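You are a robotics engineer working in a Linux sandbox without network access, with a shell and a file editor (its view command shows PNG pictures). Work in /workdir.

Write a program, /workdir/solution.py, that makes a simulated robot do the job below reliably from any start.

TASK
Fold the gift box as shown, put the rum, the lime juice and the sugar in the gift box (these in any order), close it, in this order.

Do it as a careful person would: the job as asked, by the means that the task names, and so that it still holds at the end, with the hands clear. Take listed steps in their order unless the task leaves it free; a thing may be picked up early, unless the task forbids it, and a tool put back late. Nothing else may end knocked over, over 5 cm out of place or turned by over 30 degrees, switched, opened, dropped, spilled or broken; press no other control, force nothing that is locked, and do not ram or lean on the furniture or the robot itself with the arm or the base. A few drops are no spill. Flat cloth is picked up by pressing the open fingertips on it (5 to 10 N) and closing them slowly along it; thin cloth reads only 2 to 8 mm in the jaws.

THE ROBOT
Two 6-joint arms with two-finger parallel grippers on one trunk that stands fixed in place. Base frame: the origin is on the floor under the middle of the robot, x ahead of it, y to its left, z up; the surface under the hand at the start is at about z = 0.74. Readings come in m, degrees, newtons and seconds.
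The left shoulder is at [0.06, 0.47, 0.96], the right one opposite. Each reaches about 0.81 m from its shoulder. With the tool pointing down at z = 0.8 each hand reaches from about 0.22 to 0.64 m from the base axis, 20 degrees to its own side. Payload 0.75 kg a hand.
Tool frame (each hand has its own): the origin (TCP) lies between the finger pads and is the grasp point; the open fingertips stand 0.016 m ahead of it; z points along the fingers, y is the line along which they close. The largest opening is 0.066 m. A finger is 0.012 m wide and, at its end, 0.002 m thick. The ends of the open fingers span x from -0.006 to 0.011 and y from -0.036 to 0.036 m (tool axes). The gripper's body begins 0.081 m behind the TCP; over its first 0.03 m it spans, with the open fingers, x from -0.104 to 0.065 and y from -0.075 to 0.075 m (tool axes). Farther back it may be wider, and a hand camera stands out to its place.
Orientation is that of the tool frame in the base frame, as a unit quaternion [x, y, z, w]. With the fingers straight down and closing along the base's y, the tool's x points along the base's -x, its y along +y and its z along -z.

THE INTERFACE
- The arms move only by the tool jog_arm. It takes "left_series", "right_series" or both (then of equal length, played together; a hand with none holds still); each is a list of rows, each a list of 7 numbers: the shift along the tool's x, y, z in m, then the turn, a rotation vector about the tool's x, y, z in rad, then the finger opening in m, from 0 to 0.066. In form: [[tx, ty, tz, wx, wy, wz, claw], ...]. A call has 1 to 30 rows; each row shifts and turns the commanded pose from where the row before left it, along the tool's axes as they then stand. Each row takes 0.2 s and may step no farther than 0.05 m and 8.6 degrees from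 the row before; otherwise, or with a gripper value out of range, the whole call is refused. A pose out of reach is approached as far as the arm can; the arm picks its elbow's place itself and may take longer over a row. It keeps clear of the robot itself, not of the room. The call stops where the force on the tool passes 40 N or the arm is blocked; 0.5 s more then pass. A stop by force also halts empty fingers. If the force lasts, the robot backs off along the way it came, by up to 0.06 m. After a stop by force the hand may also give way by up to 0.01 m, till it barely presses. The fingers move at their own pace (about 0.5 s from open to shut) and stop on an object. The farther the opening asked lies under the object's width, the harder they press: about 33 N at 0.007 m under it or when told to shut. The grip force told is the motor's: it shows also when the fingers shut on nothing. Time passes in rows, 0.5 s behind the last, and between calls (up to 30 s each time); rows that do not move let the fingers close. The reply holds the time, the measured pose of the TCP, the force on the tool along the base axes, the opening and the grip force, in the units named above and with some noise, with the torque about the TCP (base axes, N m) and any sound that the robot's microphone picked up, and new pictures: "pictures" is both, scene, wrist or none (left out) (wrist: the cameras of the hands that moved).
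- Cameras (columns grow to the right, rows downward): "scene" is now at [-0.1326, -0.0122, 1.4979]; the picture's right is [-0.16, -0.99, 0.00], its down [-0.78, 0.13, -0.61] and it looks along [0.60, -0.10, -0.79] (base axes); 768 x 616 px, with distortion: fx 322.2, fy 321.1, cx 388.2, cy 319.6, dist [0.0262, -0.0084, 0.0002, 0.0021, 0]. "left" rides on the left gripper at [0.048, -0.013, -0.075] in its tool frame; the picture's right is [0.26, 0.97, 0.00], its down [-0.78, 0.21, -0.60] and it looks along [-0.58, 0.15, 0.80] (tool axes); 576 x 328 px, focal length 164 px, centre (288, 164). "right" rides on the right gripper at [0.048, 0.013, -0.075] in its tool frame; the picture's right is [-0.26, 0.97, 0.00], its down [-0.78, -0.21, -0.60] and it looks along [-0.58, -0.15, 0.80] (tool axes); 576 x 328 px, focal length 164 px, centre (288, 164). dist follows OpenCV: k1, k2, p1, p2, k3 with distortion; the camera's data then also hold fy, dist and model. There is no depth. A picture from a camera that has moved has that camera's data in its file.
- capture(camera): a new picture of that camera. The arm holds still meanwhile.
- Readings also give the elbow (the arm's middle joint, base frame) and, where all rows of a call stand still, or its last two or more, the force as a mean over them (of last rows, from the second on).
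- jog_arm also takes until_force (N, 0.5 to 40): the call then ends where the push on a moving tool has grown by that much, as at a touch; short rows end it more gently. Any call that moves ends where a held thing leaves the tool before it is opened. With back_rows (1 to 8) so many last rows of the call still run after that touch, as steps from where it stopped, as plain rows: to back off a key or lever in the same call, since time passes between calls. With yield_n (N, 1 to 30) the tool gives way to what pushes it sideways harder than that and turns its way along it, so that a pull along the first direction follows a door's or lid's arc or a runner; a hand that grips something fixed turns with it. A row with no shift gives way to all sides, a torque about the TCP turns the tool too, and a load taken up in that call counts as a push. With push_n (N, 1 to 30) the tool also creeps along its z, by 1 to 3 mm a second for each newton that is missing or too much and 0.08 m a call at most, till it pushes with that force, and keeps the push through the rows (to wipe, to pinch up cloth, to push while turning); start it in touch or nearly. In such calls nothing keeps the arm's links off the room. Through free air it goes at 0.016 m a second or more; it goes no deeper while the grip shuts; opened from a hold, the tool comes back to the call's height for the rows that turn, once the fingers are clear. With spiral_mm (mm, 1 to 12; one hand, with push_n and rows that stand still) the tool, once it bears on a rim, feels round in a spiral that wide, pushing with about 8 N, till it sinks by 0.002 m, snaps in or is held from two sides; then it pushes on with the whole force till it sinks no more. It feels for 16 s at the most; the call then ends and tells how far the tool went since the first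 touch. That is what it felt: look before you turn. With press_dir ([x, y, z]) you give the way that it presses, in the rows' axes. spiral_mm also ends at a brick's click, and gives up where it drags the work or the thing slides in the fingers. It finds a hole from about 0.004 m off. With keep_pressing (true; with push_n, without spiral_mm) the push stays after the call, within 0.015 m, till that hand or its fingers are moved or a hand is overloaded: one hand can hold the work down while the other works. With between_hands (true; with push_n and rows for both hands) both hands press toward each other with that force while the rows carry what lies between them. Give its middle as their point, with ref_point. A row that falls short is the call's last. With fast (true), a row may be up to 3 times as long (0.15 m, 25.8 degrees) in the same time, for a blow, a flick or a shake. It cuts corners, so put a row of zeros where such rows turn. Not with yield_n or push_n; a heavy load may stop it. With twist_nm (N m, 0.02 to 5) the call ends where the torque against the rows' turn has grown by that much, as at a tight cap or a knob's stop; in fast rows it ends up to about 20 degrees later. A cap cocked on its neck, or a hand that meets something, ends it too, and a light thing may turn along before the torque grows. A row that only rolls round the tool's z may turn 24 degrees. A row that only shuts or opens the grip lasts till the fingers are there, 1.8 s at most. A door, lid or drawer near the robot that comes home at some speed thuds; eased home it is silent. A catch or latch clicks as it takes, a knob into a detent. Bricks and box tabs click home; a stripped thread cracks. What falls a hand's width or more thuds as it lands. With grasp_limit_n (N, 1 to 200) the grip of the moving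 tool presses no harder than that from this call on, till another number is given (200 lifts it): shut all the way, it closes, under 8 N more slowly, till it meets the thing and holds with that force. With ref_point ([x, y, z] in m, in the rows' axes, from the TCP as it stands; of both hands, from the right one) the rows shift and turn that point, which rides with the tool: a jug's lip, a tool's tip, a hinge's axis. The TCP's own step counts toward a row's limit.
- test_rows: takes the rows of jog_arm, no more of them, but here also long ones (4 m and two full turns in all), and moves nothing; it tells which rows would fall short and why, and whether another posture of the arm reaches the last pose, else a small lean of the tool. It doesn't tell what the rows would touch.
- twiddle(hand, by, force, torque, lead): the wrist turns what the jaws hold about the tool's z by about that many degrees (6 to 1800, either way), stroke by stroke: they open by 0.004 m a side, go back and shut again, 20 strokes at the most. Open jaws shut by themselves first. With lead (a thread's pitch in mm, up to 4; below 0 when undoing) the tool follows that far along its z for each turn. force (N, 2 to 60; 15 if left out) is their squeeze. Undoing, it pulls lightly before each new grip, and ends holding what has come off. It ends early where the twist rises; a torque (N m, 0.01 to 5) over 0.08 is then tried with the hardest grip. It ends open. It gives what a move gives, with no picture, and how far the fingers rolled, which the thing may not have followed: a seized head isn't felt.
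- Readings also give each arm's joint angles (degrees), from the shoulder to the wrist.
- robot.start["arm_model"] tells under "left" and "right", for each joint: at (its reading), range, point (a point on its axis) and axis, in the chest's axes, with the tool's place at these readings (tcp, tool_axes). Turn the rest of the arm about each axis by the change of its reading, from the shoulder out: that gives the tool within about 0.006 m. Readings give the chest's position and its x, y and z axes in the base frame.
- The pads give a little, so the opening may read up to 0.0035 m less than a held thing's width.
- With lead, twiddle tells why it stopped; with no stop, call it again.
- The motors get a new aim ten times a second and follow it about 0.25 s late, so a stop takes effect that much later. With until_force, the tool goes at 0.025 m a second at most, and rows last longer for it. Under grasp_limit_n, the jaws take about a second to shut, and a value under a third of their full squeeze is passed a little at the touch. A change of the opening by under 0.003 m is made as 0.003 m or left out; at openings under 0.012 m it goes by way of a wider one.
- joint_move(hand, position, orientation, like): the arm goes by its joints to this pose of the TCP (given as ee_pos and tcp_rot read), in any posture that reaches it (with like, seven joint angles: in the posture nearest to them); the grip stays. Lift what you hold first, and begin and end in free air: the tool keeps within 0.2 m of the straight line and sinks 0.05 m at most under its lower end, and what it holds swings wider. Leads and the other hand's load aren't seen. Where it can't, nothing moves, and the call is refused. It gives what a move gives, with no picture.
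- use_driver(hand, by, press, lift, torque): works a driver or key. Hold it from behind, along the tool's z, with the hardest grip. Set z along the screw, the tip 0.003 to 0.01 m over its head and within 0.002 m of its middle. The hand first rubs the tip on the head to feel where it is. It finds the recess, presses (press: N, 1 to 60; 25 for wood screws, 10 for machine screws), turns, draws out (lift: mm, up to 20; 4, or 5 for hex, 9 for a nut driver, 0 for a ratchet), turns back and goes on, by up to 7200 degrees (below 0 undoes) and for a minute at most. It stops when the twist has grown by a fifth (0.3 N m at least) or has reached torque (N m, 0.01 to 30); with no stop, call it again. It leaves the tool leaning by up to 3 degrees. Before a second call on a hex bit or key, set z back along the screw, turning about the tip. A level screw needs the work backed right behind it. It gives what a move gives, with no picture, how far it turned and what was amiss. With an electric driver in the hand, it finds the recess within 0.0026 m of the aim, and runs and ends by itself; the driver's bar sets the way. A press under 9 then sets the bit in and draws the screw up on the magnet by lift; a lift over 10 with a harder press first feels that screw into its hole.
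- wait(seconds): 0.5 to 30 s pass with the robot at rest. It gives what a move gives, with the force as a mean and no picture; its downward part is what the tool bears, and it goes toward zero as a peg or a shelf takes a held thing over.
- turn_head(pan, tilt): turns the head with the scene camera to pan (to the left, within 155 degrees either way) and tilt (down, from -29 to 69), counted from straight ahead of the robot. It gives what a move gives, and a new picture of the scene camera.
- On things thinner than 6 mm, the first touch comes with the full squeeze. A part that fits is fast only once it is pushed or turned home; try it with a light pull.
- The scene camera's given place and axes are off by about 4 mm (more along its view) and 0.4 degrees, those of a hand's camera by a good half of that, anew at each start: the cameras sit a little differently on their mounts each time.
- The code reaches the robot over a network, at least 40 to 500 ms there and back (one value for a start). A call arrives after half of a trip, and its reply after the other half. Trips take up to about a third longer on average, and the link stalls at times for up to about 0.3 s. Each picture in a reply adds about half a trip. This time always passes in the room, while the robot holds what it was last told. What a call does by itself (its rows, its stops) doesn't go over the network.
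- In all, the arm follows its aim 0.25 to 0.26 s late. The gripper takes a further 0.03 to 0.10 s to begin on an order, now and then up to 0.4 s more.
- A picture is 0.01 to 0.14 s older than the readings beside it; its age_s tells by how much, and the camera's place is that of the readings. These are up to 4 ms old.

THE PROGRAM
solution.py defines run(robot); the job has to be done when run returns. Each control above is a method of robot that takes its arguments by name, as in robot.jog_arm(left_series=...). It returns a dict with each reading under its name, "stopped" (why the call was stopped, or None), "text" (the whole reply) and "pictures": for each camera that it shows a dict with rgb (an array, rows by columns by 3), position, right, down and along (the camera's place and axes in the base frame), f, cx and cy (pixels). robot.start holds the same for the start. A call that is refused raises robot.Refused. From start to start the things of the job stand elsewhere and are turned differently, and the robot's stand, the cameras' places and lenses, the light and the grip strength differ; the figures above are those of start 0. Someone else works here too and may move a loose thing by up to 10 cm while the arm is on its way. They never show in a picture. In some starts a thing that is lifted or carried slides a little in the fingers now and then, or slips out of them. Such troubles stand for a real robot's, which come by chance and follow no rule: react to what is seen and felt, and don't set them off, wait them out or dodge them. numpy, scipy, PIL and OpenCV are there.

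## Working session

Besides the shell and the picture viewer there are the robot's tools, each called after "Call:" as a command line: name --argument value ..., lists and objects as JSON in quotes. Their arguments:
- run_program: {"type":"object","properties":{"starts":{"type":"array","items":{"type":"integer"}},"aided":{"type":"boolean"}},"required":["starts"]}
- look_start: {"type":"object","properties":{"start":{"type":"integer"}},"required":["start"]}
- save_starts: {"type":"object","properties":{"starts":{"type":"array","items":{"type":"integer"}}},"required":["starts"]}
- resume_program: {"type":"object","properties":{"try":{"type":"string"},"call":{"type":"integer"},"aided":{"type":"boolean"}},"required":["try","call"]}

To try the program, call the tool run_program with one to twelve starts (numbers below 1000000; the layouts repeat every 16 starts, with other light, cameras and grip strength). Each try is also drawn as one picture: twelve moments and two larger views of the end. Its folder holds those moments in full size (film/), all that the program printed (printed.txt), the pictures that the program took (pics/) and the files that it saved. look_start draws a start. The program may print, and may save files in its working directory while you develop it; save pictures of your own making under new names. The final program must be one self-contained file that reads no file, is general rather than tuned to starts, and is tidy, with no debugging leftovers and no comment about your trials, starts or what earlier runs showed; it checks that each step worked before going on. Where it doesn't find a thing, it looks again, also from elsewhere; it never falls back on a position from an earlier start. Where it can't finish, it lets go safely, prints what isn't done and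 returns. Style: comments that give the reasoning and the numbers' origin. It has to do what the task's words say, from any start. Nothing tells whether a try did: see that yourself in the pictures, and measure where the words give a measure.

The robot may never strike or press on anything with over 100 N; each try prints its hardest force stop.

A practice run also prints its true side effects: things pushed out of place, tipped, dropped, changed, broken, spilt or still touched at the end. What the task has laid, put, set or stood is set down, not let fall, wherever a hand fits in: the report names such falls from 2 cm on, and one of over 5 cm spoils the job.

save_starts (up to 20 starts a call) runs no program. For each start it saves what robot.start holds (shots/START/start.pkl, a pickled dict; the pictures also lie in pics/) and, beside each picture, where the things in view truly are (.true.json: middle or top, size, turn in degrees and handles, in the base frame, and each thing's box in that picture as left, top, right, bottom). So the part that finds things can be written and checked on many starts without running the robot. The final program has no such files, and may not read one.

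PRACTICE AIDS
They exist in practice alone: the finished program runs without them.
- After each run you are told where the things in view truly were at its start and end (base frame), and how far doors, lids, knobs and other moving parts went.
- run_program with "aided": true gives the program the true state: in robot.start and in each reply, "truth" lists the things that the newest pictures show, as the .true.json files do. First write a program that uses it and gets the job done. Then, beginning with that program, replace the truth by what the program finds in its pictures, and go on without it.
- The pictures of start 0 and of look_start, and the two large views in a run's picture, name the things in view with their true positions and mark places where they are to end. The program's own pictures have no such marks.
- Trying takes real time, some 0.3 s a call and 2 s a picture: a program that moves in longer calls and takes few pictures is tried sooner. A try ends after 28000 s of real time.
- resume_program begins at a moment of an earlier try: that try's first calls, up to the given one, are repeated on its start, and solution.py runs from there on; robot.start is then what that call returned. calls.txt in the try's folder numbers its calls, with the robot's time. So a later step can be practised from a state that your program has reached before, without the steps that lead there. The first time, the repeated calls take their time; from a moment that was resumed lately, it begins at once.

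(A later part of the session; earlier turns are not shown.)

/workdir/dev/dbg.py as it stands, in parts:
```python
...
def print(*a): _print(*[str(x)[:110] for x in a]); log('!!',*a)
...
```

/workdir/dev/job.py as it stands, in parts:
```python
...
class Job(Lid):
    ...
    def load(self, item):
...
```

```bash
cd /workdir; cat dev/items.py; cat dev/dbg.py dev/run.py
```

```text
def strip(half, v0, v1):
    return mirrored([(half, v0), (half, v1)])


class Item:
    """A thing that lies flat. Its axes: x across, y along it toward the cap; all sizes in mm.

    parts are convex outlines, marks are (outline, value) on the top; feature maps colours to about 1 on the thing."""

    def __init__(self, name, size, parts, marks, feature, scores, place):
        self.name, self.parts, self.marks, self.feature = name, parts, marks, feature
        self.width, self.length, self.height = size
        self.least, self.sure = scores
        self.place = frame(turn([0, 0, np.radians(place[2])]), [place[0] / 1000, place[1] / 1000, BOARD])
        self.corners = np.array([(x / 1000, y / 1000, 0) for outline in parts for x, y in outline])

    def templates(self, yaw, slant, cell):
        """(Expected feature, where it counts) for the outline and for the marks, in the plane of the top, where
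        the foot shows shifted by slant (m)."""
        half = int((self.length / 2 + 35) / 1000 / cell)

        def drawn(outlines, shifts):
            image = np.zeros((8 * half + 4,) * 2, np.float32)
            for outline in outlines:
                points = np.array(outline) / 1000 @ turn([0, 0, yaw])[:2, :2].T
                corners = np.vstack([points + s for s in shifts])[:, ::-1] / cell * 4 + 4 * half + 1.5
                cv2.fillConvexPoly(image, cv2.convexHull(np.round(corners).astype(np.int32)), 1)
            return cv2.GaussianBlur(cv2.resize(image, (2 * half + 1,) * 2, interpolation=cv2.INTER_AREA), (0, 0), 0.0013 / cell)

        disc = lambda r: cv2.getStructuringElement(cv2.MORPH_ELLIPSE, (2 * round(r / cell) + 1,) * 2)
        whole, marks = drawn(self.parts, [0, slant]), drawn(self.marks, [0])
        pairs = [(whole, cv2.dilate(whole, disc(0.012)) * (1 - cv2.dilate(marks, disc(0.002))))]
        return pairs + [(1 - marks, cv2.erode(drawn(self.parts[:1], [0]), disc(0.002)))] * bool(self.marks)

    def match(self, view, camera, middle, reach, cell, yaws, floor):
        """Correlates the plan view round a place with the thing's looks: the best score and turn for each cell, and the cells."""
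        top = floor + self.height / 1000
        steps = [np.arange(-round(r / cell), round(r / cell) + 1) * cell for r in np.add(reach, self.length / 2000 + 0.035)]
        grid = np.stack(np.meshgrid(*steps, indexing="ij"), -1) + middle
        points = apply(inverse(camera), np.dstack([grid, np.full(grid.shape[:2], top)]))
        pixels = view.pixels(points)
        seen = view.inside(pixels) & (points[..., 2] > 0.02)
        rgb = view.colours(pixels)
        usual = np.median(rgb[seen], 0) if seen.any() else np.ones(3)
        # The robot's parts are dark and wider than a label's stripe.
        dark = (rgb.max(2) < 0.45 * usual.max()) & (np.ptp(rgb, axis=2) < 25)
        seen &= cv2.morphologyEx(dark.astype(np.uint8), cv2.MORPH_OPEN, np.ones((round(0.012 / cell),) * 2)) == 0
        image, seen = (self.feature(rgb + 4, usual + 4) * seen).astype(np.float32), seen.astype(np.float32)
        slant = (camera[:2, 3] - middle) * (top - floor) / (camera[2, 3] - floor)
        total = lambda a, kernel: cv2.matchTemplate(a, kernel.astype(np.float32), cv2.TM_CCORR)

        def likeness(looks, counts):
            n = total(seen, counts) + 1
            mean, expected = total(image, counts) / n, total(seen, counts * looks) / n
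            spread = (total(image ** 2, counts) / n - mean ** 2).clip(0) + 0.1 ** 2
            spread *= (total(seen, counts * looks ** 2) / n - expected ** 2).clip(0.03)
            return (total(image, counts * looks) / n - mean * expected) / np.sqrt(spread) * np.minimum(1, 1.3 * n / counts.sum())

        scores = np.array([[likeness(*pair) for pair in self.templates(yaw, slant, cell)] for yaw in yaws]).clip(0)
        scores = scores.prod(1) ** (1 / scores.shape[1])
        half = (len(grid) - scores.shape[1]) // 2
        return scores, grid[half:-half, half:-half]

    def refine(self, view, camera, pose):
        """Best score and pose near this one, or near this one turned end for end."""
        best, floor = [], pose[2, 3]
        for start in yaw_of(pose) + np.array([0, np.pi]):
            place, yaw = pose[:2, 3], start
            for reach, cell, step in ((0.016, 0.002, 5.0), (0.004, 0.001, 1.5)):
                yaws = yaw + np.radians(step) * np.arange(-3, 4)
                scores, grid = self.match(view, camera, place, (reach, reach), cell, yaws, floor)
                k, i, j = np.unravel_index(scores.argmax(), scores.shape)
                place, yaw = grid[i, j], yaws[k]
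            best.append((float(scores.max()), frame(turn([0, 0, yaw]), [*place, floor])))
        return max(best, key=lambda found: found[0])

    def find(self, view, camera, middle, reach, floor=TABLE):
        """Best score and pose within reach (x, y) of a place."""
        yaws = np.radians(np.arange(0, 360, 15))
        scores, grid = self.match(view, camera, np.array(middle), reach, CELL, yaws, floor)
        peaks, found = scores.max(0), []
        for _ in range(3):
            cell = np.unravel_index(peaks.argmax(), peaks.shape)
            found.append(self.refine(view, camera, frame(turn([0, 0, yaws[scores[(..., *cell)].argmax()]]), [*grid[cell], floor])))
            peaks[np.linalg.norm(grid - grid[cell], axis=2) < 0.04] = -1
            if found[-1][0] > 0.8:
                break
        return max(found, key=lambda found: found[0])


def yaw_of(pose):
    return np.arctan2(pose[1, 0], pose[0, 0])


def whiteness(rgb, usual):
    return np.clip(np.log(rgb.min(-1) / usual.min()) / 0.4, -2, 2)


def greenness(rgb, usual):
    green = lambda c: (2 * c[..., 1] - c[..., 0] - c[..., 2]) / c.sum(-1)
    return np.clip((green(rgb) - green(usual) - 0.05) / 0.2, 0, 1)


def blueness(rgb, usual):
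    return np.clip((tint_of(usual) - tint_of(rgb) - 0.06) / 0.15, 0, 1)


RUM = Item("rum", (52, 125, 22), [mirrored([(26, -62.5), (26, 25), (10, 43)]), strip(9, 43, 62.5)],
           [strip(20, 11.5, 17.5), strip(20, -56.5, -50.5)], whiteness, (0.48, 0.56), (43, 14, 180))
LIME = Item("lime juice", (44, 105, 20), [mirrored([(22, -52.5), (22, 17), (9, 33)]), strip(9, 33, 52.5)],
            [strip(16, -43, 1)], greenness, (0.41, 0.5), (-46, 22, 168))
SUGAR = Item("sugar", (50, 70, 22), [strip(25, -35, 35)], [], blueness, (0.45, 0.66), (-9, -54, 180))
ITEMS = (SUGAR, LIME, RUM)

import pickle,sys,traceback
np.set_printoptions(precision=1,suppress=True,linewidth=200)
SHORT={'front wall':'FW','wall top':'WT','inner wall':'IW','left front ear':'fFE','right front ear':'nFE','left back ear':'fBE','right back ear':'nBE','lid flap':'FL','left side':'fS','right side':'nS','left lid wing':'fW','right lid wing':'nW','lid':'LID','back wall':'BW'}
MINE={'FW':'front wall','WT':'wall top','IW':'inner wall','fFE':'far front ear','nFE':'near front ear','fBE':'far back ear','nBE':'near back ear','FL':'flap','fS':'far side','nS':'near side','fW':'far wing','nW':'near wing','LID':'lid','BW':'back wall'}
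SAID={}; _print=print; LOG=[]; JOB=[]
def log(*a):
    with open('log.txt','a') as f: _print(*[round(float(x),1) if isinstance(x,(float,np.floating)) else x for x in a],file=f)
def print(*a): _print(*[str(x)[:110] for x in a]); log('!!',*a)
class Spy:
    """counts calls, keeps the newest truth"""
    def __init__(s,robot,n=0): s._r=robot; s.start=robot.start; s.Refused=robot.Refused; s.n=n; s.T={}; s.fresh={}; s.time=0; s.note(robot.start)
    def note(s,reply):
        t=reply.get('truth') or []; s.time=reply.get('time',s.time)
        if isinstance(t,dict): t=t['things']
        if reply.get('pictures'):
            s.fresh={x['name']:x for x in t}
            if 'gift box back wall' not in s.fresh and 'gift box lid' in s.fresh and 'gift box' in s.fresh:
                p=apply(inverse(true_box(s.fresh)),s.fresh['gift box lid']['pivot'])*1000
                s.fresh['gift box back wall']={'now':float(np.degrees(np.arctan2(p[2]-1.5,-96.7-p[1])))}
            s.T.update(s.fresh)
    def __getattr__(s,k):
        f=getattr(s._r,k)
        def call(**kw):
            s.n+=1; r=f(**kw); s.note(r)
            if r.get('heard'): log('      SOUND',s.n,r['heard'])
            if r.get('stopped'): log('      STOP',s.n,r['stopped'][:90])
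            for key in r:
                if 'out of reach' in key or 'short' in key: log('      REACH',s.n,key[:80],str(r[key])[:150])
            return r
        return call
def true_box(T):
    b=T['gift box']; a=np.radians((b['yaw']+360)%360-180)
    return frame(turn([0,0,a]),[b['centre'][0],b['centre'][1],TABLE])
def state(T):
    now={s:round(T['gift box '+n]['now']) for n,s in SHORT.items() if 'gift box '+n in T}
    for n in ('gift box','rum','lime juice','sugar'):
        if n in T: b=T[n]; now[n.split()[-1] if n=='gift box' else n.split()[0]]='(%d %d %d y%d t%d)'%(*[round(1000*c) for c in b['centre']],(b['yaw']+(360 if n=='gift box' else 180))%360-180,b['tilt'])
    new={k:v for k,v in now.items() if (SAID.get(k)!=v if isinstance(v,str) else abs(SAID.get(k,0)-v)>1)}; SAID.update(new); return ' '.join('%s%s'%kv for kv in new.items())
def truth_angles(T): return {MINE[s]:T['gift box '+n]['now'] for n,s in SHORT.items() if 'gift box '+n in T}
def wrong(eye,T):
    t=truth_angles(T); return ' '.join('%s %.0f/%.0f'%(s,eye.angles[n],t[n]) for s,n in MINE.items() if n in t and abs(eye.angles[n]-t[n])>(2.5 if s[1]=='S' else 5))
def snap(tag='',cam='scene'):
    r=JOB[0].robot
    if not r.T: log(tag,'#%d t%d'%(r.n,r.time)); return
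    r.capture(camera=cam); log(tag,'#%d t%d'%(r.n,r.time),state(r.fresh))
def note(eye,last,shown): eye.last,eye.shown=last,shown
def overlay(view,poses):
    im=view.rgb.clip(0,255).astype(np.uint8).copy()
    n,pl,px,nr=silhouette(view,poses); o=find_edges(view,px,nr,3) if len(px) else []
    for p,k in zip(px,o): cv2.circle(im,tuple((p+.5).astype(int)),1,(0,0,255) if abs(k)<1.2 else (255,0,0),-1)
    return im
def checkpoint(i,job):
    def dump(o): return {k:v for k,v in o.__dict__.items() if k not in ('body','eye','arms','robot','shown','things')}
    pickle.dump(dict(i=i,n=job.robot.n,T=job.robot.T,things={k.name:v for k,v in job.things.items()},job=dump(job),eye=dump(job.eye),body=dump(job.body),arms={h:dump(a) for h,a in job.arms.items()}),open('ck_%s.pkl'%i,'wb'))
def restore(robot,blob):
    import base64,zlib
    ds=[pickle.loads(zlib.decompress(base64.b64decode(b))) for b in blob]
    d=min(ds,key=lambda d:sum(np.linalg.norm((d['arms'][h]['reading']@inverse(TO_TIP))[:3,3]-robot.start[h+'_ee_pos']) for h in HANDS)); r=Spy(robot,d['n']); r.T={**d['T'],**r.T}
    def make(c,v): o=c.__new__(c); o.__dict__.update(v); return o
    body=make(Body,d['body']); body.arms={h:make(Arm,v) for h,v in d['arms'].items()}; body.robot=r
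    eye=make(Tracker,d['eye']); eye.body=body; job=make(Job,d['job']); job.body=body; job.eye=eye; job.arms=body.arms; job.robot=r
    job.things={it:d['things'][it.name] for it in ITEMS if it.name in d['things']}
    for k,v in FRESH.items(): job.__dict__.setdefault(k,v)
    return job,d['i']
FRESH={'states':[{}]}
TRIES=5
_look=Tracker.look
LOOKS=[]
def spy_look(self,name,view=None,tries=1,options=({},)):
    view=view or self.capture(name); r=self.body.robot
    rec=dict(pos=view.pose[:3,3],mean=view.rgb.mean(),n=r.n,name=name,state=self.state.copy(),cov=self.cov.copy(),angles=dict(self.angles),unsure=dict(self.unsure),options=options,tries=tries,T=dict(r.fresh),arms={h:(a.q.copy(),a.reading.copy(),a.width) for h,a in self.body.arms.items()})
    ok=_look(self,name,view,tries,options); LOOKS.append(rec)
    e=''
    if 'gift box' in r.fresh: d=inverse(true_box(r.fresh))@self.box; e='err %s %.1f'%(d[:2,3]*1000,np.degrees(yaw_of(d)))
    log('      look #%d'%r.n,*self.last,e,'|',state(r.fresh),'| est/true',wrong(self,r.fresh))
    return ok
Tracker.look=spy_look
def watch(cls,name,cam='scene'):
    f=getattr(cls,name)
    def g(self,*a,**k):
        out=f(self,*a,**k); snap('   after %s %s'%(name,' '.join(getattr(x,'name',str(x)) for x in a if isinstance(x,(int,str,Item)))),cam); return out
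    setattr(cls,name,g)
_refine=Item.refine
def spy_refine(self,view,camera,pose):
    s,p=_refine(self,view,camera,pose)
    if s>0.4: log('      item',self.name,'%.2f'%s,p[:2,3]*1000,np.degrees(yaw_of(p)))
    return s,p
Item.refine=spy_refine
_holds=Bench.holds
def spy_holds(self,hand,a,b):
    log('      width',hand,self.arms[hand].width*1000); return _holds(self,hand,a,b)
Bench.holds=spy_holds
_withdraw=Bench.withdraw
def spy_withdraw(self):
    snap('   FAILED')
    for h in HANDS:
        if self.arms[h].pose[2,3]<TABLE+0.2: snap('   FAILED '+h,h)
    _withdraw(self)
Bench.withdraw=spy_withdraw
def drive(robot,until=99,blob=None,skip=()):
    job,i0=restore(robot,blob) if blob else (Job(Spy(robot)),0); JOB.append(job)
    try:
        for i,(name,action) in enumerate(job.steps()):
            if i<i0 or i>until or i in skip: continue
            log('==',i,name); ok=job.do(name,action,TRIES); snap('   end'); checkpoint(i+1,job)
            if not ok: print('GAVE UP',i,name); break
    finally:
        pickle.dump(LOOKS,open('looks.pkl','wb'))
    return job
for n in ('pinch','sweep','tuck_ear','pinch_ear','pick','set_down','slide','lift_lid'): watch(Job,n)
def run(robot):
    drive(robot,UNTIL,BLOB if robot.start['time']>5 else None)
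```

```bash
cd /workdir; sed -n '/== 3/,/== 4/p' runs/097_start36/log.txt | cut -c1-220 | head -70; echo ......; sed -n '/== 7/,/== 8/p' runs/097_start36/log.txt | cut -c1-240
```

```text
== 3 fold the near side
      look #87 scene 287 348 0.3 True err [-1.9 -2.1] -0.1 |  | est/true 
      look #103 scene 337 350 1.5 True err [-0.1 -3.2] -0.4 | box(391 84 742 y4 t0) | est/true 
   after slide  #104 t171 
      look #111 left 51 51 0.7 True err [-2.6 -4.7] -0.7 | box(392 84 741 y4 t0) | est/true 
      inner [-86.9  77.6   0.1] [-147.7   78.3    0.6]
      REACH 116 left hand out of reach, approached as far as the arm can row 1 (row 1: the arm would meet the robot's body; short by 0.011 m and 1.0 degrees)
      outer [-92.4  80.7  10.3] [-153.3   80.9    4.1]
      slid [-78.3  74.4  18.7] [-139.1   74.6   12. ]
      set [-80.1  77.6   5.5] [-141.1   78.1   10.3] -3.9 0.51 [-5.5  7.7  2.7]
      set [-80.5  83.    4.8] [-141.6   83.2    8.7] -3.9 -0.26 [ 6.9 -7.5 -5.1]
      set [-82.2  86.7   5.5] [-143.2   86.9    9.7] -3.9 -0.02 [ 5.4 -8.1 -4.8]
      shut [-110.8   95.3    6.4] [-110.8   95.3    6.4] 0.0
      width left 0.0
      rolled [-110.8   95.3    6.4] [-110.8   95.3    6.4] [ 1.9 -2.7 -2. ] 0.0
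      width left 0.0
   after pinch -1 9 5 #127 t210 box(391 84 741 y4 t0)
      look #131 left 48 52 0.3 True err [-1.6 -5.2] -0.6 |  | est/true 
      inner [-85.1  76.2   0.3] [-145.7   77.3    0.4]
      REACH 136 left hand out of reach, approached as far as the arm can row 1 (row 1: the arm would meet the robot's body; short by 0.01 m and 1.0 degrees)
      outer [-96.1  83.   10.3] [-156.7   83.4    4.3]
      slid [-78.4  70.9  20.7] [-138.9   70.8   14. ]
      set [-79.4  74.7   3.8] [-140.    74.5    8.2] -3.8 0.29 [-5.5  7.7  1.9]
      set [-80.1  80.9   2.1] [-140.7   81.     6.3] -3.8 0.08 [ 6.1 -9.1 -5.1]
      shut [-107.5   89.8    2.4] [-107.5   89.8    2.4] 0.0
      width left 0.0
      rolled [-107.5   89.8    2.4] [-107.5   89.8    2.4] [ 3.6 -3.9 -1.5] 0.0
      width left 0.0
   after pinch -1 11 6 #146 t236 
      look #150 left 51 52 0.3 True err [-1.9 -5.6] -0.6 |  | est/true 
      inner [-85.5  76.5   0.1] [-146.3   77.7   -0. ]
      REACH 155 left hand out of reach, approached as far as the arm can row 1 (row 1: the arm would meet the robot's body; short by 0.011 m and 1.0 degrees)
      outer [-95.5  82.7  10.1] [-156.3   83.4    4.5]
      slid [-77.3  73.   21.2] [-137.9   74.    14.5]
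      set [-78.5  78.6   6. ] [-139.2   78.9   11.1] -4.6 0.24 [-6.4  7.8  2.1]
      shut [-101.8   84.2    9. ] [-101.8   84.2    9. ] 0.0
      width left 0.0
      rolled [-101.8   84.2    9. ] [-101.8   84.2    9. ] [ 1.2 -3.1 -1.4] 0.0
      width left 0.0
   after pinch -1 8 7 #164 t261 
      look #168 left 49 52 0.3 True err [-2.3 -5.5] -0.7 |  | est/true 
      inner [-87.4  78.3   0. ] [-148.2   79.5   -0.1]
      REACH 175 left hand out of reach, approached as far as the arm can row 1 (row 1: the arm would meet the robot's body; short by 0.011 m and 1.0 degrees)
      outer [-97.9  83.2  11.5] [-158.7   84.3    6.5]
      slid [-78.3  72.2  23.5] [-138.9   73.7   16.8]
      set [-79.9  78.6   3.1] [-140.6   78.5    9.8] -6.3 0.07 [-6.   7.5  2.3]
      shut [-107.6   87.6    4.8] [-107.6   87.6    4.8] 0.0
      width left 0.0
      rolled [-107.6   87.6    4.8] [-107.6   87.6    4.8] [ 3.6 -4.9 -1.8] 0.0
      width left 0.0
   after pinch -1 12 5 #184 t288 box(391 83 741 y4 t0)
      look #188 left 48 51 0.3 True err [-2.3 -4.5] -0.7 |  | est/true 
      inner [-87.2  78.4   0.2] [-148.6   78.4   -0.1]
      REACH 195 left hand out of reach, approached as far as the arm can row 1 (row 1: the arm would meet the robot's body; short by 0.011 m and 1.0 degrees)
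      outer [-96.9  83.5  11.6] [-157.6   83.7    6.1]
      slid [-77.2  71.6  23.9] [-137.8   72.7   17. ]
      set [-79.2  78.6   2.2] [-139.9   78.2    8.1] -5.6 -0.03 [-6.6  6.8  1.8]
      shut [-100.    82.7    4.8] [-100.    82.7    4.8] 0.0
      width left 0.0
      rolled [-100.    82.7    4.8] [-100.    82.7    4.8] [-2.1  2.6 -0.2] 0.0
      width left 0.0
   after pinch -1 9 8 #204 t314 
!! fold the near side: the side doesn't come up
   FAILED #205 t314 
   FAILED left #206 t314 
   FAILED right #207 t314 
      look #218 scene 337 349 1.2 True err [-0.6 -2.9] -0.5 | box(389 80 742 y4 t0) | est/true 
      look #219 scene 338 349 0.3 True err [-0.5 -2.9] -0.5 |  | est/true 
   after slide  #220 t334 
      look #227 left 79 82 0.9 True err [-2.4 -4.7] -0.6 | box(390 81 741 y4 t0) | est/true 
......
== 7 fold the front wall
      look #641 scene 357 374 1.6 True err [-1.7 -1.2] 0.2 | box(365 79 742 y2 t0) | est/true nS 87/91
   after slide  #642 t1087 
      look #644 right 62 76 1.0 True err [-4.  -1.3] -0.3 |  | est/true 
      width right 1.7
      look #650 left 97 104 1.4 True err [-0.9 -2.9] 0.6 | box(367 79 741 y1 t0) | est/true 
      lifted #658 t1120 box(364 73 741 y1 t0)
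      way (84, 92, 22, 0) #660 t1121 
         [11.  85.7 91.8] [-7.2  6.8 -0.1]
      way (70, 86, 22, 22) #662 t1123 
         [11.9 78.8 82.6] [-5.7  4.9  2.6]
      way (61, 74, 22, 54) #664 t1125 
         [11.6 86.1 63.8] [ 2.3 -0.6  2.7]
      way (57, 60, 22, 52) #666 t1127 
         [11.2 82.1 49.8] [-6.8  5.6  3.6]
      way (58, 47, 18, 46) #668 t1128 box(364 72 741 y1 t0)
         [11.  82.  39.9] [-6.7  7.7  2.6]
      way (62, 35, 10, 38, 7) #670 t1129 
         [11.5 80.2 30.7] [-7.2  7.5  1.1]
      way (68, 24, 4, 32, 14) #672 t1131 
         [12.9 84.4 23. ] [-10.    6.8   1.3]
      way (74, 18, 0, 28, 20) #674 t1132 
         [11.8 87.2 16.9] [-10.6   7.8   2.2]
      shut #676 t1134 fFE90
      lifted #678 t1136 fFE86 box(363 73 742 y2 t0)
      width left 0.0
      shut #682 t1140 box(363 73 741 y2 t0)
      lifted #684 t1142 fFE88 box(363 75 743 y3 t1)
      width left 0.0
      shut #688 t1146 fFE90 box(363 75 741 y3 t0)
      lifted #690 t1148 fFE88 box(362 76 744 y3 t2)
      width left 0.0
      width left 27.2
!! fold the front wall: the inner wall isn't between the fingers
   FAILED #693 t1151 fFE85 box(362 76 741 y3 t0)
   FAILED left #694 t1151 
   FAILED right #695 t1151 
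      REACH 701 right hand out of reach, approached as far as the arm can row 1 (row 1: the arm can't take that pose from this posture; short by 0.0 m and 4.0 degrees)
      look #707 scene 364 406 1.1 True err [-1.5 -2.1] 0.1 |  | est/true FW 94/0 WT 76/1 IW 103/1
      look #708 scene 367 406 0.2 True err [-1.5 -2.1] 0.1 |  | est/true FW 94/0 WT 76/1 IW 103/1
   after slide  #709 t1172 
      look #711 right 67 77 0.8 True err [-3.4 -2.2] -0.3 |  | est/true FW 94/0 WT 76/1
      width right 1.7
      look #717 left 111 154 0.8 True err [-1.2 -0.7] -0.1 | box(361 73 741 y3 t0) | est/true FW 94/0 WT 76/1 IW 103/1
      way (90, 78, 35, 66) #719 t1193 
         [ 11.6 115.6  58.7] [1.2 0.2 3.1]
      way (80, 72, 35, 60) #721 t1195 
         [ 15.1 104.4  55.6] [-6.6  5.1  5.2]
      way (62, 60, 25, 52) #723 t1197 
         [10.9 86.3 48. ] [-5.4  4.8  2. ]
      way (58, 47, 18, 46) #725 t1199 
         [12.2 79.5 40.1] [-5.7  3.9  1.7]
      way (62, 35, 10, 38, 7) #727 t1200 
         [11.1 80.4 31.8] [-7.4  6.8  2. ]
      way (68, 24, 4, 32, 14) #729 t1202 
         [14.  86.1 22.2] [-8.6  8.   1.3]
      way (74, 18, 0, 28, 20) #731 t1203 
         [12.8 89.2 17.4] [-9.3  7.3  2.6]
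      shut #733 t1205 fFE92 fS90 box(361 72 741 y3 t0)
      lifted #735 t1206 fFE87 box(361 72 744 y3 t2)
      width left 0.0
      shut #739 t1211 fFE90 box(361 72 741 y3 t0)
      lifted #741 t1213 fFE87 box(361 72 743 y3 t1)
      width left 0.0
      shut #745 t1217 fFE90 box(361 72 741 y3 t0)
      lifted #747 t1218 fFE88 fS88 box(361 72 744 y3 t2)
      width left 0.0
      width left 27.0
!! fold the front wall: the inner wall isn't between the fingers
   FAILED #750 t1221 fFE85 box(361 72 741 y3 t0)
   FAILED left #751 t1221 
   FAILED right #752 t1221 
      REACH 758 right hand out of reach, approached as far as the arm can row 1 (row 1: the arm can't take that pose from this posture; short by 0.0 m and 4.0 degrees)
      look #764 scene 357 374 1.1 True err [-1.9 -1.5] -0.1 |  | est/true fS 91/88
      look #765 scene 360 373 0.3 True err [-1.9 -1.4] -0.1 |  | est/true 
   after slide  #766 t1242 
      look #768 right 76 85 0.6 True err [-3.8 -1.5] -0.4 |  | est/true 
      width right 1.7
      look #774 left 101 103 1.3 True err [-1.3 -1.6] 0.7 | box(363 71 742 y2 t0) | est/true 
      lifted #782 t1277 FW81 WT7 IW6 fFE89 nFE89 box(362 70 741 y2 t0)
      way (84, 92, 22, 0) #784 t1279 FW90
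         [ 9.8 88.6 88.6] [-8.8  8.9  1.4]
      way (70, 86, 22, 22) #786 t1280 WT26 IW13 box(362 69 741 y2 t0)
         [10.1 80.5 81.9] [-7.4  8.5  4.7]
      way (61, 74, 22, 54) #788 t1282 WT47
         [13.7 84.  65.5] [ 1.8 -2.8  7.7]
      way (57, 60, 22, 52) #790 t1284 WT67
         [13.6 78.4 52.4] [-3.6  5.1  6.4]
      way (58, 47, 18, 46) #792 t1285 WT89
         [13.3 77.6 41.3] [-5.8  6.7  5.1]
      way (62, 35, 10, 38, 7) #794 t1287 FW88 WT97 IW22 fS90
         [12.9 79.8 35.3] [-6.1  6.8  6.9]
      way (68, 24, 4, 32, 14) #796 t1288 IW48
         [12.1 83.2 23.9] [-7.7  5.1  6.2]
      way (74, 18, 0, 28, 20) #798 t1290 IW62
         [11.3 87.4 17.1] [-8.1  4.7  4.5]
      shut #800 t1292 WT90 IW73 box(362 71 741 y3 t0)
      lifted #802 t1293 FW90 WT70 IW110
      width left 9.9
      width left 9.9
      SOUND 803 click, click
      low #804 t1295 WT80 IW101
      REACH 805 right hand out of reach, approached as far as the arm can row 1 (row 1: the arm can't take that pose from this posture; short by 0.0 m and 3.0 degrees)
   end #811 t1308 IW99 box(362 70 741 y3 t0)
== 8 crease the far back ear
```

```bash
cd /workdir; cat dev/dry.py dev/pick.py; cat /tmp/sub.py; ls runs | tail -15
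```

```text
"""kinematic dry run: prints reach margins and clearances of each step"""
import sys,pickle,json,glob,numpy as np
exec(''.join(open('/workdir/dev/%s.py'%n).read() for n in ('motion','vision','items','job')))
OFF=sum(len(open('/workdir/dev/%s.py'%n).read().split('\n'))-1 for n in ('motion','vision','items'))
from scipy.spatial import cKDTree
log=snap=lambda *a:None
_need=need
def need(c,m):
    if 'edge slipped' not in m: _need(c,m)
np.set_printoptions(precision=1,suppress=True,linewidth=200)
def boxpts(x,y,z,n=4): return np.array(np.meshgrid(np.linspace(*x,n),np.linspace(*y,n),np.linspace(*z,n))).reshape(3,-1).T
HANDPTS=np.vstack([boxpts((-22,22),(-75,75),(-120,-81),6),boxpts((35,60),(-25,25),(-100,-72)),boxpts((-108,-50),(-30,30),(-135,-81)),boxpts((-28,28),(-28,28),(-230,-120),5)])/1000-[0,0,TIP]
class Dry:
    class Refused(Exception): pass
    def __init__(s,i): s.start=pickle.load(open('/workdir/shots/%d/start.pkl'%i,'rb')); s.stat={}
    def wait(s,**k): pass
    def turn_head(s,**k): pass
def truth(i):
    T={}
    for f in glob.glob('/workdir/shots/%d/pics/*.true.json'%i):
        t=json.load(open(f)); T.update({x['name']:x for x in (t['things'] if isinstance(t,dict) else t)})
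    return T
def dry(i=9,edge=None):
    j=Job(Dry(i)); T=truth(i); t=T['gift box']; j.eye.place(spot(*t['centre'][:2],t['yaw']-180)); b=j.body; st=j.robot.stat
    j.edge=edge or (0.296 if i==2 else 0.23); j.things={it:spot(*T[it.name]['centre'][:2],T[it.name]['yaw']) for it in ITEMS}; j.shifts=[]
    W={}
    def low(k,v):
        if v<st.get(k,9e9):
            st[k]=v; f=sys._getframe(); names=[]
            while f: 
                if f.f_code.co_filename=='<string>' and f.f_code.co_name not in ('move','trace','swing','<lambda>','<listcomp>'): names.append('%s:%d'%(f.f_code.co_name,f.f_lineno-OFF))
                f=f.f_back
            W[k]='/'.join(names[:2])
    def visit(hand,q):
        arm=b.arms[hand]; arm.q=q; pose=arm.forward(q)[0]; P=apply(pose,HANDPTS)
        o=b.arms['right' if hand=='left' else 'left']; O=apply(o.pose,HANDPTS)
        low('hands',1000*cKDTree(O).query(P)[0].min()); low('table',1000*(P[:,2].min()-TABLE))
        low('plate',1000*np.maximum(P[:,0]-.175,P[:,2]-.838).min()); low('-card',-1000*(P[:,0]-.58*(P[:,2]-TABLE)).max())
        low('straight',np.degrees(q[2])); low('J5',abs(np.degrees(q[4]))); low('limit',np.degrees(np.minimum(q-arm.limits[:,0],arm.limits[:,1]-q).min()))
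        if j.eye.angles['back wall']>20 and j.check_lid:
            F=folded(j.eye.box,j.eye.angles); L=np.vstack([apply(F[n],PANELS[n].rim[::2,0]) for n in ('lid','flap','far wing','near wing')]+[apply(F['lid'],boxpts((-.087,.087),(-.33,-.15),(0,0),10))])
            pts=arm.forward(q)[2]; fore=pts[2]+np.linspace(0,1,20)[:,None]*(pts[4]-pts[2])
            low('lid',1000*min(cKDTree(L).query(P)[0].min(),cKDTree(L).query(fore)[0].min()-0.04))
    j.check_lid=True
    for h,arm in b.arms.items():
        def lead(path,forces,arm=arm,h=h):
            for q in path: visit(h,q)
            arm.goal=path[-1]; return [arm.forward(q)[0] for q in path]
        arm.lead=lead; arm.learn=lambda m:None
    def play(hand,commands,**k): b.arms[hand].command=commands[-1]; b.arms[hand].width=0.059 if k.get('grasp_limit_n')==15 else b.arms[hand].opening; b.clicks+=1
    b.play=play
    def look(name,view=None,tries=1,options=({},)):
        if len(options)>1:
            k=list(options[0])
            j.eye.angles.update(options[0] if len(k)>1 else options[1] if k[0].endswith('ear') else options[-1])
        return True
    j.eye.look=look; j.eye.capture=lambda n:None; j.eye.camera=lambda *a:None; j.survey=lambda it:[j.park(h) for h in HANDS]
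    j.holds=lambda hand,a,c:(a,c) not in ((-1,1),) or b.arms[hand].opening==0
    Item.refine=lambda self,v,c,pose:(0.9,pose); b.anchor=lambda h:None; sw=j.sweep; j.sweep=lambda *a:sw(*a)+5
    b.together=lambda **paths:[b.trace(h,[p[0][k]],[p[1][k]]) for k in range(len(paths['left'][0])) for h,p in paths.items()]
    sh=j.shift
    def shift(it): sh(it); j.shifts.append(it.name[0])
    j.shift=shift
    for h in HANDS: j.park(h)
    def do(name,f,quiet=False):
        st.clear()
        try: f(); r=''
        except Stop as e: r=str(e)
        if not quiet or r: print('%-26s'%name,' '.join('%s %.0f'%kv+('[%s]'%W[kv[0]] if kv[1]<{'hands':20,'table':5,'plate':5,'limit':22,'straight':20,'J5':12,'lid':10}.get(kv[0],-999) else '') for kv in st.items()),r)
        return dict(st)
    j.dry=do
    return j
if __name__=='__main__':
    for i in map(int,sys.argv[1:]):
        j=dry(i); print('start',i)
        for name,f in j.steps()[2:]: j.dry(name,f)
        print(j.shifts)
import sys,glob,re
from PIL import Image,ImageDraw
# usage: pick.py cols run:call run:call ...   (call numbers as in calls.txt; run:all for every picture)
cols=int(sys.argv[1]); ims=[]
def table(r):
    d=glob.glob('/workdir/runs/%s*'%r.split('/')[0])[int(r.split('/')[1]) if '/' in r else 0]; pics=sorted(glob.glob(d+'/pics/*.png'),key=lambda f:int(f.split('/')[-1].split('_')[0]))
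    calls=[int(re.match(r'\s*(\d+)',l).group(1)) for l in open(d+'/calls.txt') if re.match(r'\s*\d+',l) and ('capture' in l or 'turn_head' in l)]
    n=min(len(pics),len(calls)); return dict(zip(calls[-n:],pics[-n:]))
for a in sys.argv[2:]:
    r,i=a.split(':'); t=table(r)
    for c in (t if i=='all' else map(int,i.split(','))):
        f=t[c]; im=Image.open(f).convert('RGB')
        im=im.crop((150,170,620,438)).resize((576,328),Image.LANCZOS) if 'scene' in f else im.rotate(180)
        ImageDraw.Draw(im).text((3,3),'%s:%d'%(r,c),fill=(255,0,0),font_size=16); ims.append(im)
W=Image.new('RGB',(576*cols,328*((len(ims)+cols-1)//cols)))
for k,im in enumerate(ims): W.paste(im,(576*(k%cols),328*(k//cols)))
W.save('/tmp/a.png')
def sub(f,a,b,n=1):
    s=open(f).read(); assert s.count(a)>=1,(f,a); assert n==0 or s.count(a)==n,(f,a,s.count(a)); open(f,'w').write(s.replace(a,b))
J,M,Vi,I='/workdir/dev/job.py','/workdir/dev/motion.py','/workdir/dev/vision.py','/workdir/dev/items.py'
095_start5
096_start0
096_start11
096_start13
096_start24
097_start35
097_start36
097_start38
097_start39
097_start40
097_start41
097_start42
097_start44
097_start45
097_start48
```

```bash
cd /workdir; python3 dev/pick.py 3 097_start36:650,658,660,707,717,774; grep -n -E "^ *(64[4-9]|65[0-8]) " runs/097_start36/calls.txt | cut -c1-200
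```

```text
644:644 1093.5 s capture
645:645 1095.3 s jog_arm
646:646 1097.3 s jog_arm
647:647 1098.3 s jog_arm
648:648 1101.1 s jog_arm
649:649 1103.3 s jog_arm
650:650 1103.4 s capture
651:651 1105.2 s jog_arm
652:652 1106.8 s jog_arm
653:653 1109.0 s jog_arm
654:654 1110.8 s jog_arm
655:655 1112.2 s jog_arm
656:656 1118.9 s jog_arm
657:657 1120.1 s jog_arm
658:658 1120.2 s capture
```

View /tmp/a.png

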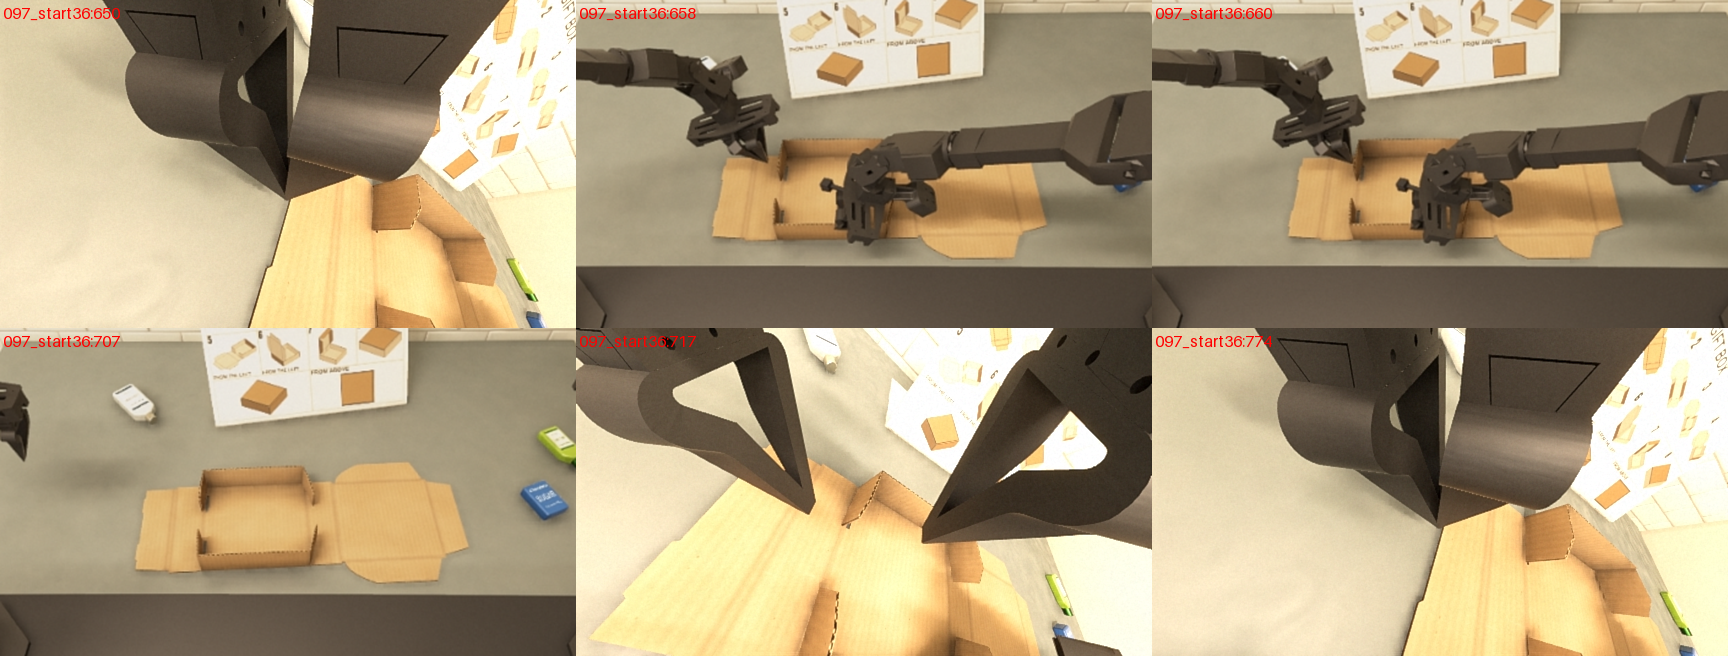

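```bash
cd /workdir; for d in runs/09[3-7]_start*; do [ -f $d/log.txt ] || continue; s=$(sed -n '/== 3/,/== 4/p' $d/log.txt); [ -z "$s" ] && continue; b=$(sed -n '1,/after slide/{/== 3/,$p}' $d/log.txt | grep -o 'box([^)]*)' | tail -1); echo "$(basename $d) $b reach=$(echo "$s" | grep -c 'would meet') pinches=$(echo "$s" | grep -c 'after pinch') far=$(sed -n '/== 4/,/== 5/p' $d/log.txt | grep -c 'after pinch')"; done; python3 - <<'E'
import json,glob
for i in range(16):
    T={}
    for f in glob.glob('/workdir/shots/%d/pics/*.true.json'%i):
        t=json.load(open(f)); T.update({x['name']:x for x in (t['things'] if isinstance(t,dict) else t)})
    print(i,[(n,[round(c,3) for c in x.get('centre',x.get('top',[]))],x.get('size'),x.get('yaw')) for n,x in T.items() if not n.startswith('gift') and n not in('rum','sugar','lime juice')])
E
```

```text
094_start0 box(394 67 742 y2 t0) reach=0 pinches=1 far=2
094_start1 box(397 71 742 y0 t0) reach=0 pinches=1 far=2
094_start11 box(391 78 742 y-3 t0) reach=0 pinches=1 far=1
094_start12 box(390 74 742 y-3 t0) reach=0 pinches=2 far=2
094_start13 box(398 77 742 y-2 t0) reach=0 pinches=1 far=2
094_start14 box(402 72 742 y2 t0) reach=0 pinches=1 far=2
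094_start15 box(397 72 742 y-1 t0) reach=0 pinches=1 far=2
094_start2 box(423 70 742 y1 t0) reach=0 pinches=1 far=2
094_start9 box(396 78 742 y0 t0) reach=0 pinches=1 far=2
095_start0 box(395 68 742 y2 t0) reach=0 pinches=1 far=2
095_start1 box(394 71 742 y0 t0) reach=0 pinches=1 far=2
095_start11 box(390 77 742 y-3 t0) reach=0 pinches=1 far=2
095_start13 box(398 77 742 y-2 t0) reach=0 pinches=1 far=2
095_start14 box(394 74 742 y4 t0) reach=0 pinches=1 far=2
095_start15 box(396 74 742 y0 t0) reach=0 pinches=1 far=2
095_start2 box(423 71 741 y1 t0) reach=0 pinches=1 far=2
095_start24 box(403 77 742 y-3 t0) reach=0 pinches=2 far=2
095_start26 box(403 77 742 y-2 t0) reach=0 pinches=1 far=2
095_start5 box(395 72 742 y-3 t0) reach=0 pinches=1 far=2
096_start0 box(396 67 742 y2 t0) reach=0 pinches=1 far=2
096_start11 box(392 77 742 y-3 t0) reach=0 pinches=1 far=2
096_start13 box(398 78 742 y-2 t0) reach=0 pinches=1 far=2
096_start24 box(404 76 742 y-4 t0) reach=0 pinches=2 far=2
097_start35 box(405 76 742 y0 t0) reach=0 pinches=1 far=2
097_start36 box(391 84 742 y4 t0) reach=11 pinches=12 far=2
097_start38 box(400 78 742 y0 t0) reach=0 pinches=1 far=2
097_start39 box(406 81 742 y-3 t0) reach=0 pinches=1 far=2
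097_start40 box(405 75 742 y-3 t0) reach=0 pinches=1 far=2
097_start41 box(400 76 742 y-1 t0) reach=0 pinches=1 far=2
097_start42 box(401 77 742 y-2 t0) reach=0 pinches=1 far=1
097_start44 box(395 75 742 y-2 t0) reach=0 pinches=1 far=2
097_start45 box(396 78 742 y-2 t0) reach=0 pinches=1 far=2
097_start48 box(396 73 742 y1 t0) reach=0 pinches=1 far=1
0 []
1 []
2 []
3 []
4 []
5 []
6 []
7 []
8 []
9 []
10 []
11 []
12 []
13 []
14 []
15 []
```

```bash
cd /workdir; for d in runs/09[3-7]_start*; do [ -f $d/log.txt ] || continue; grep -n -B3 -A4 -E "^!! (put in|clear)" $d/log.txt | cut -c1-170 | sed "s/^/$(basename $d) /" | grep -v -E "item |FAILED (left|right)"; done | head -70
```

```text
094_start0 29-      width right 43.2
094_start0 30-   after pick right lime juice #51 t92 lime(273 -440 750 y-178 t0)
094_start0 31-      STOP 53 stopped in row 2 (right hand): the held thing left the tool; the commanded pose is now the
094_start0 32:!! clear the table: stopped in row 2 (right hand): the held thing left the tool; the commanded pose is now the measured one
094_start0 33-      width right 0.0
094_start0 34-   FAILED #54 t95 lime(283 -438 750 y-168 t0)
094_start0 36-      look #65 scene 328 345 0.3 True err [ 2.2 -0.3] -0.3 |  | est/true 
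094_start11 203-      look #471 right 70 87 1.3 True err [-3.9 -2. ] -0.5 |  | est/true nBE 100/88 LID 37/30 BW 42/36
094_start11 205-      placed [ -5.9 -64.    3. ] [ 33.6 100.8   3. ]
094_start11 206:!! put in the sugar: the sugar lies where the lid has to go
094_start11 207-   FAILED #473 t978 
094_start11 209-      look #485 scene 400 464 4.1 True err [-2.5 -3.5] -0.4 |  | est/true nBE 100/88
094_start15 243:!! put in the lime juice: the lime juice isn't under the hand
094_start15 244-   FAILED #565 t1326 lime(442 -395 750 y57 t0)
094_start15 246-      look #577 scene 407 422 0.6 True err [ 1.4 -3.3] -0.1 |  | est/true 
094_start5 32:!! clear the table: the sugar isn't under the hand
094_start5 33-   FAILED #49 t93 
094_start5 35-      look #62 scene 205 301 0.4 True err [0.9 2.5] 0.1 |  | est/true 
094_start5 --
094_start5 48:!! clear the table: the sugar isn't under the hand
094_start5 49-   FAILED #72 t135 
094_start5 51-      look #85 scene 204 303 0.4 True err [1.  2.5] 0.1 |  | est/true 
094_start5 --
094_start5 63:!! clear the table: the sugar isn't under the hand
094_start5 64-   FAILED #95 t178 
094_start5 66-   end #107 t198 
094_start5 67-!! GAVE UP 2 clear the table
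095_start15 29-      width right 43.2
095_start15 30-   after pick right lime juice #51 t112 lime(416 -416 750 y27 t0)
095_start15 31-      STOP 53 stopped in row 9 (right hand): the held thing left the tool; the commanded pose is now the
095_start15 32:!! clear the table: stopped in row 9 (right hand): the held thing left the tool; the commanded pose is now the measured one
095_start15 33-      width right 0.0
095_start15 34-   FAILED #54 t117 lime(456 -435 750 y44 t0)
095_start15 36-      look #65 scene 292 310 0.4 True err [4.6 2.6] -0.1 |  | est/true 
095_start15 --
095_start15 245-      width right 49.3
095_start15 246-   after pick right sugar 66 #564 t1315 sugar(387 -549 751 y169 t0)
095_start15 247-      STOP 565 stopped in row 3 (right hand): the held thing left the tool; the commanded pose is now the
095_start15 248:!! put in the sugar: stopped in row 3 (right hand): the held thing left the tool; the commanded pose is now the measured one
095_start15 249-      width right 0.0
095_start15 250-   FAILED #566 t1318 sugar(389 -548 751 y164 t0)
095_start15 252-      look #577 scene 405 420 0.4 True err [ 1.6 -3.3] 0.2 |  | est/true FL 80/86 fW 94/101
095_start15 --
095_start15 292-      look #656 left 74 91 1.8 True err [ 1.4 -4.3] 0.5 |  | est/true fW 95/101
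095_start15 294-      placed [39.8 21.9  3. ] [66.4 85.1  3. ]
095_start15 295:!! put in the rum: the rum lies where the lid has to go
095_start15 296-   FAILED #658 t1517 
095_start15 298-      look #670 scene 409 419 0.6 True err [ 2.  -3.5] 0.5 |  | est/true FL 80/85 fW 95/101
097_start36 490-      width left 51.5
097_start36 491-   after pick left rum 66 #1039 t1786 rum(536 445 751 y131 t0)
097_start36 492-      STOP 1040 stopped in row 3 (left hand): the held thing left the tool; the commanded pose is now the 
097_start36 493:!! put in the rum: stopped in row 3 (left hand): the held thing left the tool; the commanded pose is now the measured one
097_start36 494-      width left 23.8
097_start36 495-   FAILED #1041 t1788 rum(538 441 751 y130 t0)
097_start36 497-      look #1053 scene 358 416 0.5 True err [-1.8  2.6] -0.6 |  | est/true nBE 100/88
097_start44 241-      width right 49.1
097_start44 242-   after pick right sugar 66 #581 t1148 sugar(314 -455 751 y15 t0)
097_start44 243-      STOP 583 stopped in row 1 (right hand): the held thing left the tool; the commanded pose is now the
097_start44 244:!! put in the sugar: stopped in row 1 (right hand): the held thing left the tool; the commanded pose is now the measured one
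097_start44 245-      width right 0.0
097_start44 246-   FAILED #584 t1151 sugar(322 -453 751 y35 t0)
097_start44 248-      look #595 scene 375 403 0.5 True err [-1.2 -1.8] 0.0 | LID35 BW45 | est/true BW 40/45
097_start45 264-      width left 51.5
097_start45 265-   after pick left rum 66 #614 t1161 rum(372 460 751 y43 t0)
097_start45 266-      STOP 616 stopped in row 8 (left hand): the held thing left the tool; the commanded pose is now the 
097_start45 267:!! put in the rum: stopped in row 8 (left hand): the held thing left the tool; the commanded pose is now the measured one
097_start45 268-      width left 15.8
097_start45 269-   FAILED #617 t1165 rum(357 391 751 y25 t0)
097_start45 271-      look #629 scene 382 418 0.7 True err [-2.5 -2.4] -0.5 |  | est/true 
```

```bash
cd /workdir; for s in 35 38 42 44; do echo "--- $s"; sed -n '/== 4/,/== 5/p' runs/097_start$s/log.txt | cut -c1-130 | grep -v -E "look|lag|swept"; done
```

```text
--- 35
== 4 fold the far side
   after slide  #167 t316 
      inner [83.5 75.   2. ] [144.3  75.    1.7]
      outer [89.5 76.1  6.2] [149.1  76.2  -0.8]
      slid [83.5 76.2  6.2] [144.5  76.3  -0.5]
      set [83.  76.9  1.8] [142.9  76.8  -0.6] 2.5 0.16 [ 17.2 -10.4  14.7]
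      shut [81.8 77.1  2.1] [140.7  77.4  -0.7] 58.9
      width left 58.9
      rolled [83.9 79.4  4. ] [112.   79.2  26.4] [ 1.8 -1.8  4. ] 36.0
      width left 36.0
   after pinch 1 9 5 #191 t362 fS14 box(360 80 741 y2 t0)
      inner [82.3 75.5  2.3] [143.   75.4   2. ]
      outer [88.6 76.   6.4] [148.8  75.9  -0.6]
      slid [82.6 76.1  6.5] [143.6  75.9  -0.3]
      set [82.6 75.8  2.1] [143.8  75.9  -0.9] 2.7 -0.21 [13.7 -8.9  9.4]
      shut [84.2 76.6  2.3] [139.7  76.5  -0.6] 55.6
      width left 55.6
      rolled [87.7 78.8  5.6] [122.9  79.2  33.9] [ 8.  -2.2  6.2] 45.2
      width left 45.2
   after pinch 1 11 6 #210 t394 fS26 box(357 80 741 y3 t0)
   after sweep left 17 168 10 20 #229 t433 fFE-38 fBE-38 fS92 box(352 81 741 y4 t0)
   end #230 t433 
== 5 tuck the front ears
--- 38
== 4 fold the far side
   after slide  #205 t363 
      inner [82.7 75.   1.6] [143.4  75.4   1.7]
      outer [88.9 74.7  5.7] [148.4  74.6  -1.1]
      slid [82.5 75.2  6. ] [144.6  75.1  -0.6]
      set [82.7 75.2  1.9] [144.5  74.9  -1. ] 2.4 -0.28 [12.8 -9.  12. ]
      set [82.7 75.   1.5] [144.1  74.9  -0.8] 2.4 0.23 [14.7 -9.2 13.3]
      shut [82.  74.9  1.6] [143.   75.   -1.1] 61.1
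      width left 61.1
      rolled [84.6 78.   3.8] [116.1  78.   28.8] [ 2.  -2.1  5.3] 40.3
      width left 40.3
   after pinch 1 9 5 #228 t406 fS14 box(364 88 741 y1 t0)
      inner [82.7 75.1  1.7] [143.8  75.    1.7]
      outer [89.9 74.9  5.6] [149.4  74.8  -0.8]
      slid [81.5 74.3  6.3] [143.   74.7  -0.5]
      set [80.9 74.8  1.7] [142.7  74.8  -1. ] 2.4 -0.10 [15.4 -9.6 10.3]
      shut [80.1 74.9  1.5] [141.2  75.   -1. ] 61.1
      width left 61.1
      rolled [86.2 78.6  6.4] [121.   79.   34.6] [11.8 -5.2  7.8] 44.8
      width left 44.8
   after pinch 1 11 6 #248 t437 fS25 box(358 88 741 y4 t0)
   after sweep left 17 168 10 20 #267 t474 fFE-40 fBE-40 fS92 box(354 88 741 y5 t0)
   end #268 t474 
== 5 tuck the front ears
--- 42
== 4 fold the far side
   after slide  #166 t314 
      inner [83.  74.5  3.3] [144.2  74.5   3. ]
      outer [88.4 74.1  7.8] [148.1  74.2   1. ]
      slid [81.9 74.6  7.5] [143.3  74.9   1.1]
      set [81.3 75.5  3.3] [142.8  75.2   1.1] 2.0 -0.00 [ 17.3 -10.3  11.3]
      shut [79.4 76.1  3.7] [140.5  76.4   1.5] 61.2
      width left 61.2
      rolled [78.6 78.2  5.2] [113.2  78.4  33. ] [ 1.9 -1.8  2.9] 44.4
      width left 44.4
   after pinch 1 9 5 #190 t360 fS14 box(355 84 741 y2 t0)
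   after sweep left 17 168 10 20 #208 t398 fFE-40 fBE-40 fS92 box(353 83 741 y3 t0)
   end #209 t398 
== 5 tuck the front ears
--- 44
== 4 fold the far side
   after slide  #192 t343 
      inner [82.7 76.3  1. ] [143.2  76.2   0.6]
      outer [90.8 75.   4.7] [150.5  75.1  -1.8]
      slid [82.2 75.   5. ] [143.8  75.1  -1.7]
      set [81.9 75.7  1.1] [143.9  75.3  -1.4] 2.5 0.15 [ 17.9 -11.4  10.9]
      shut [80.3 75.9  0.9] [141.9  76.   -1.9] 61.6
      width left 61.6
      rolled [86.9 78.3  6.2] [109.5  78.3  24.2] [0.7 0.  0.8] 28.9
      width left 28.9
   after pinch 1 9 5 #214 t386 fS8 box(360 85 741 y0 t0)
      inner [83.1 75.4  1.1] [143.9  75.    0.7]
      outer [89.8 76.8  5. ] [149.5  77.   -1.7]
      slid [81.8 75.6  5.1] [143.1  76.1  -1.8]
      set [82.4 76.   1.3] [143.2  76.   -1.9] 2.6 -0.44 [13.5 -7.1 11.4]
      set [82.4 76.1  1. ] [143.2  76.1  -1.2] 2.6 0.46 [16.8 -9.6 11.1]
      set [82.4 76.2  1. ] [143.1  76.2  -1.7] 2.6 0.05 [ 0.3  1.5 17.6]
      shut [81.7 76.4  1. ] [142.4  76.7  -1.8] 60.8
      width left 60.8
      rolled [86.5 79.9  3.8] [124.6  80.4  34.3] [13.6 -5.6  3.1] 48.8
      width left 48.8
   after pinch 1 11 6 #235 t419 fS19 box(355 85 741 y2 t0)
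   after sweep left 17 168 10 20 #253 t456 fFE-38 fBE-38 fS91 box(353 86 741 y3 t0)
   end #254 t456 
== 5 tuck the front ears
```

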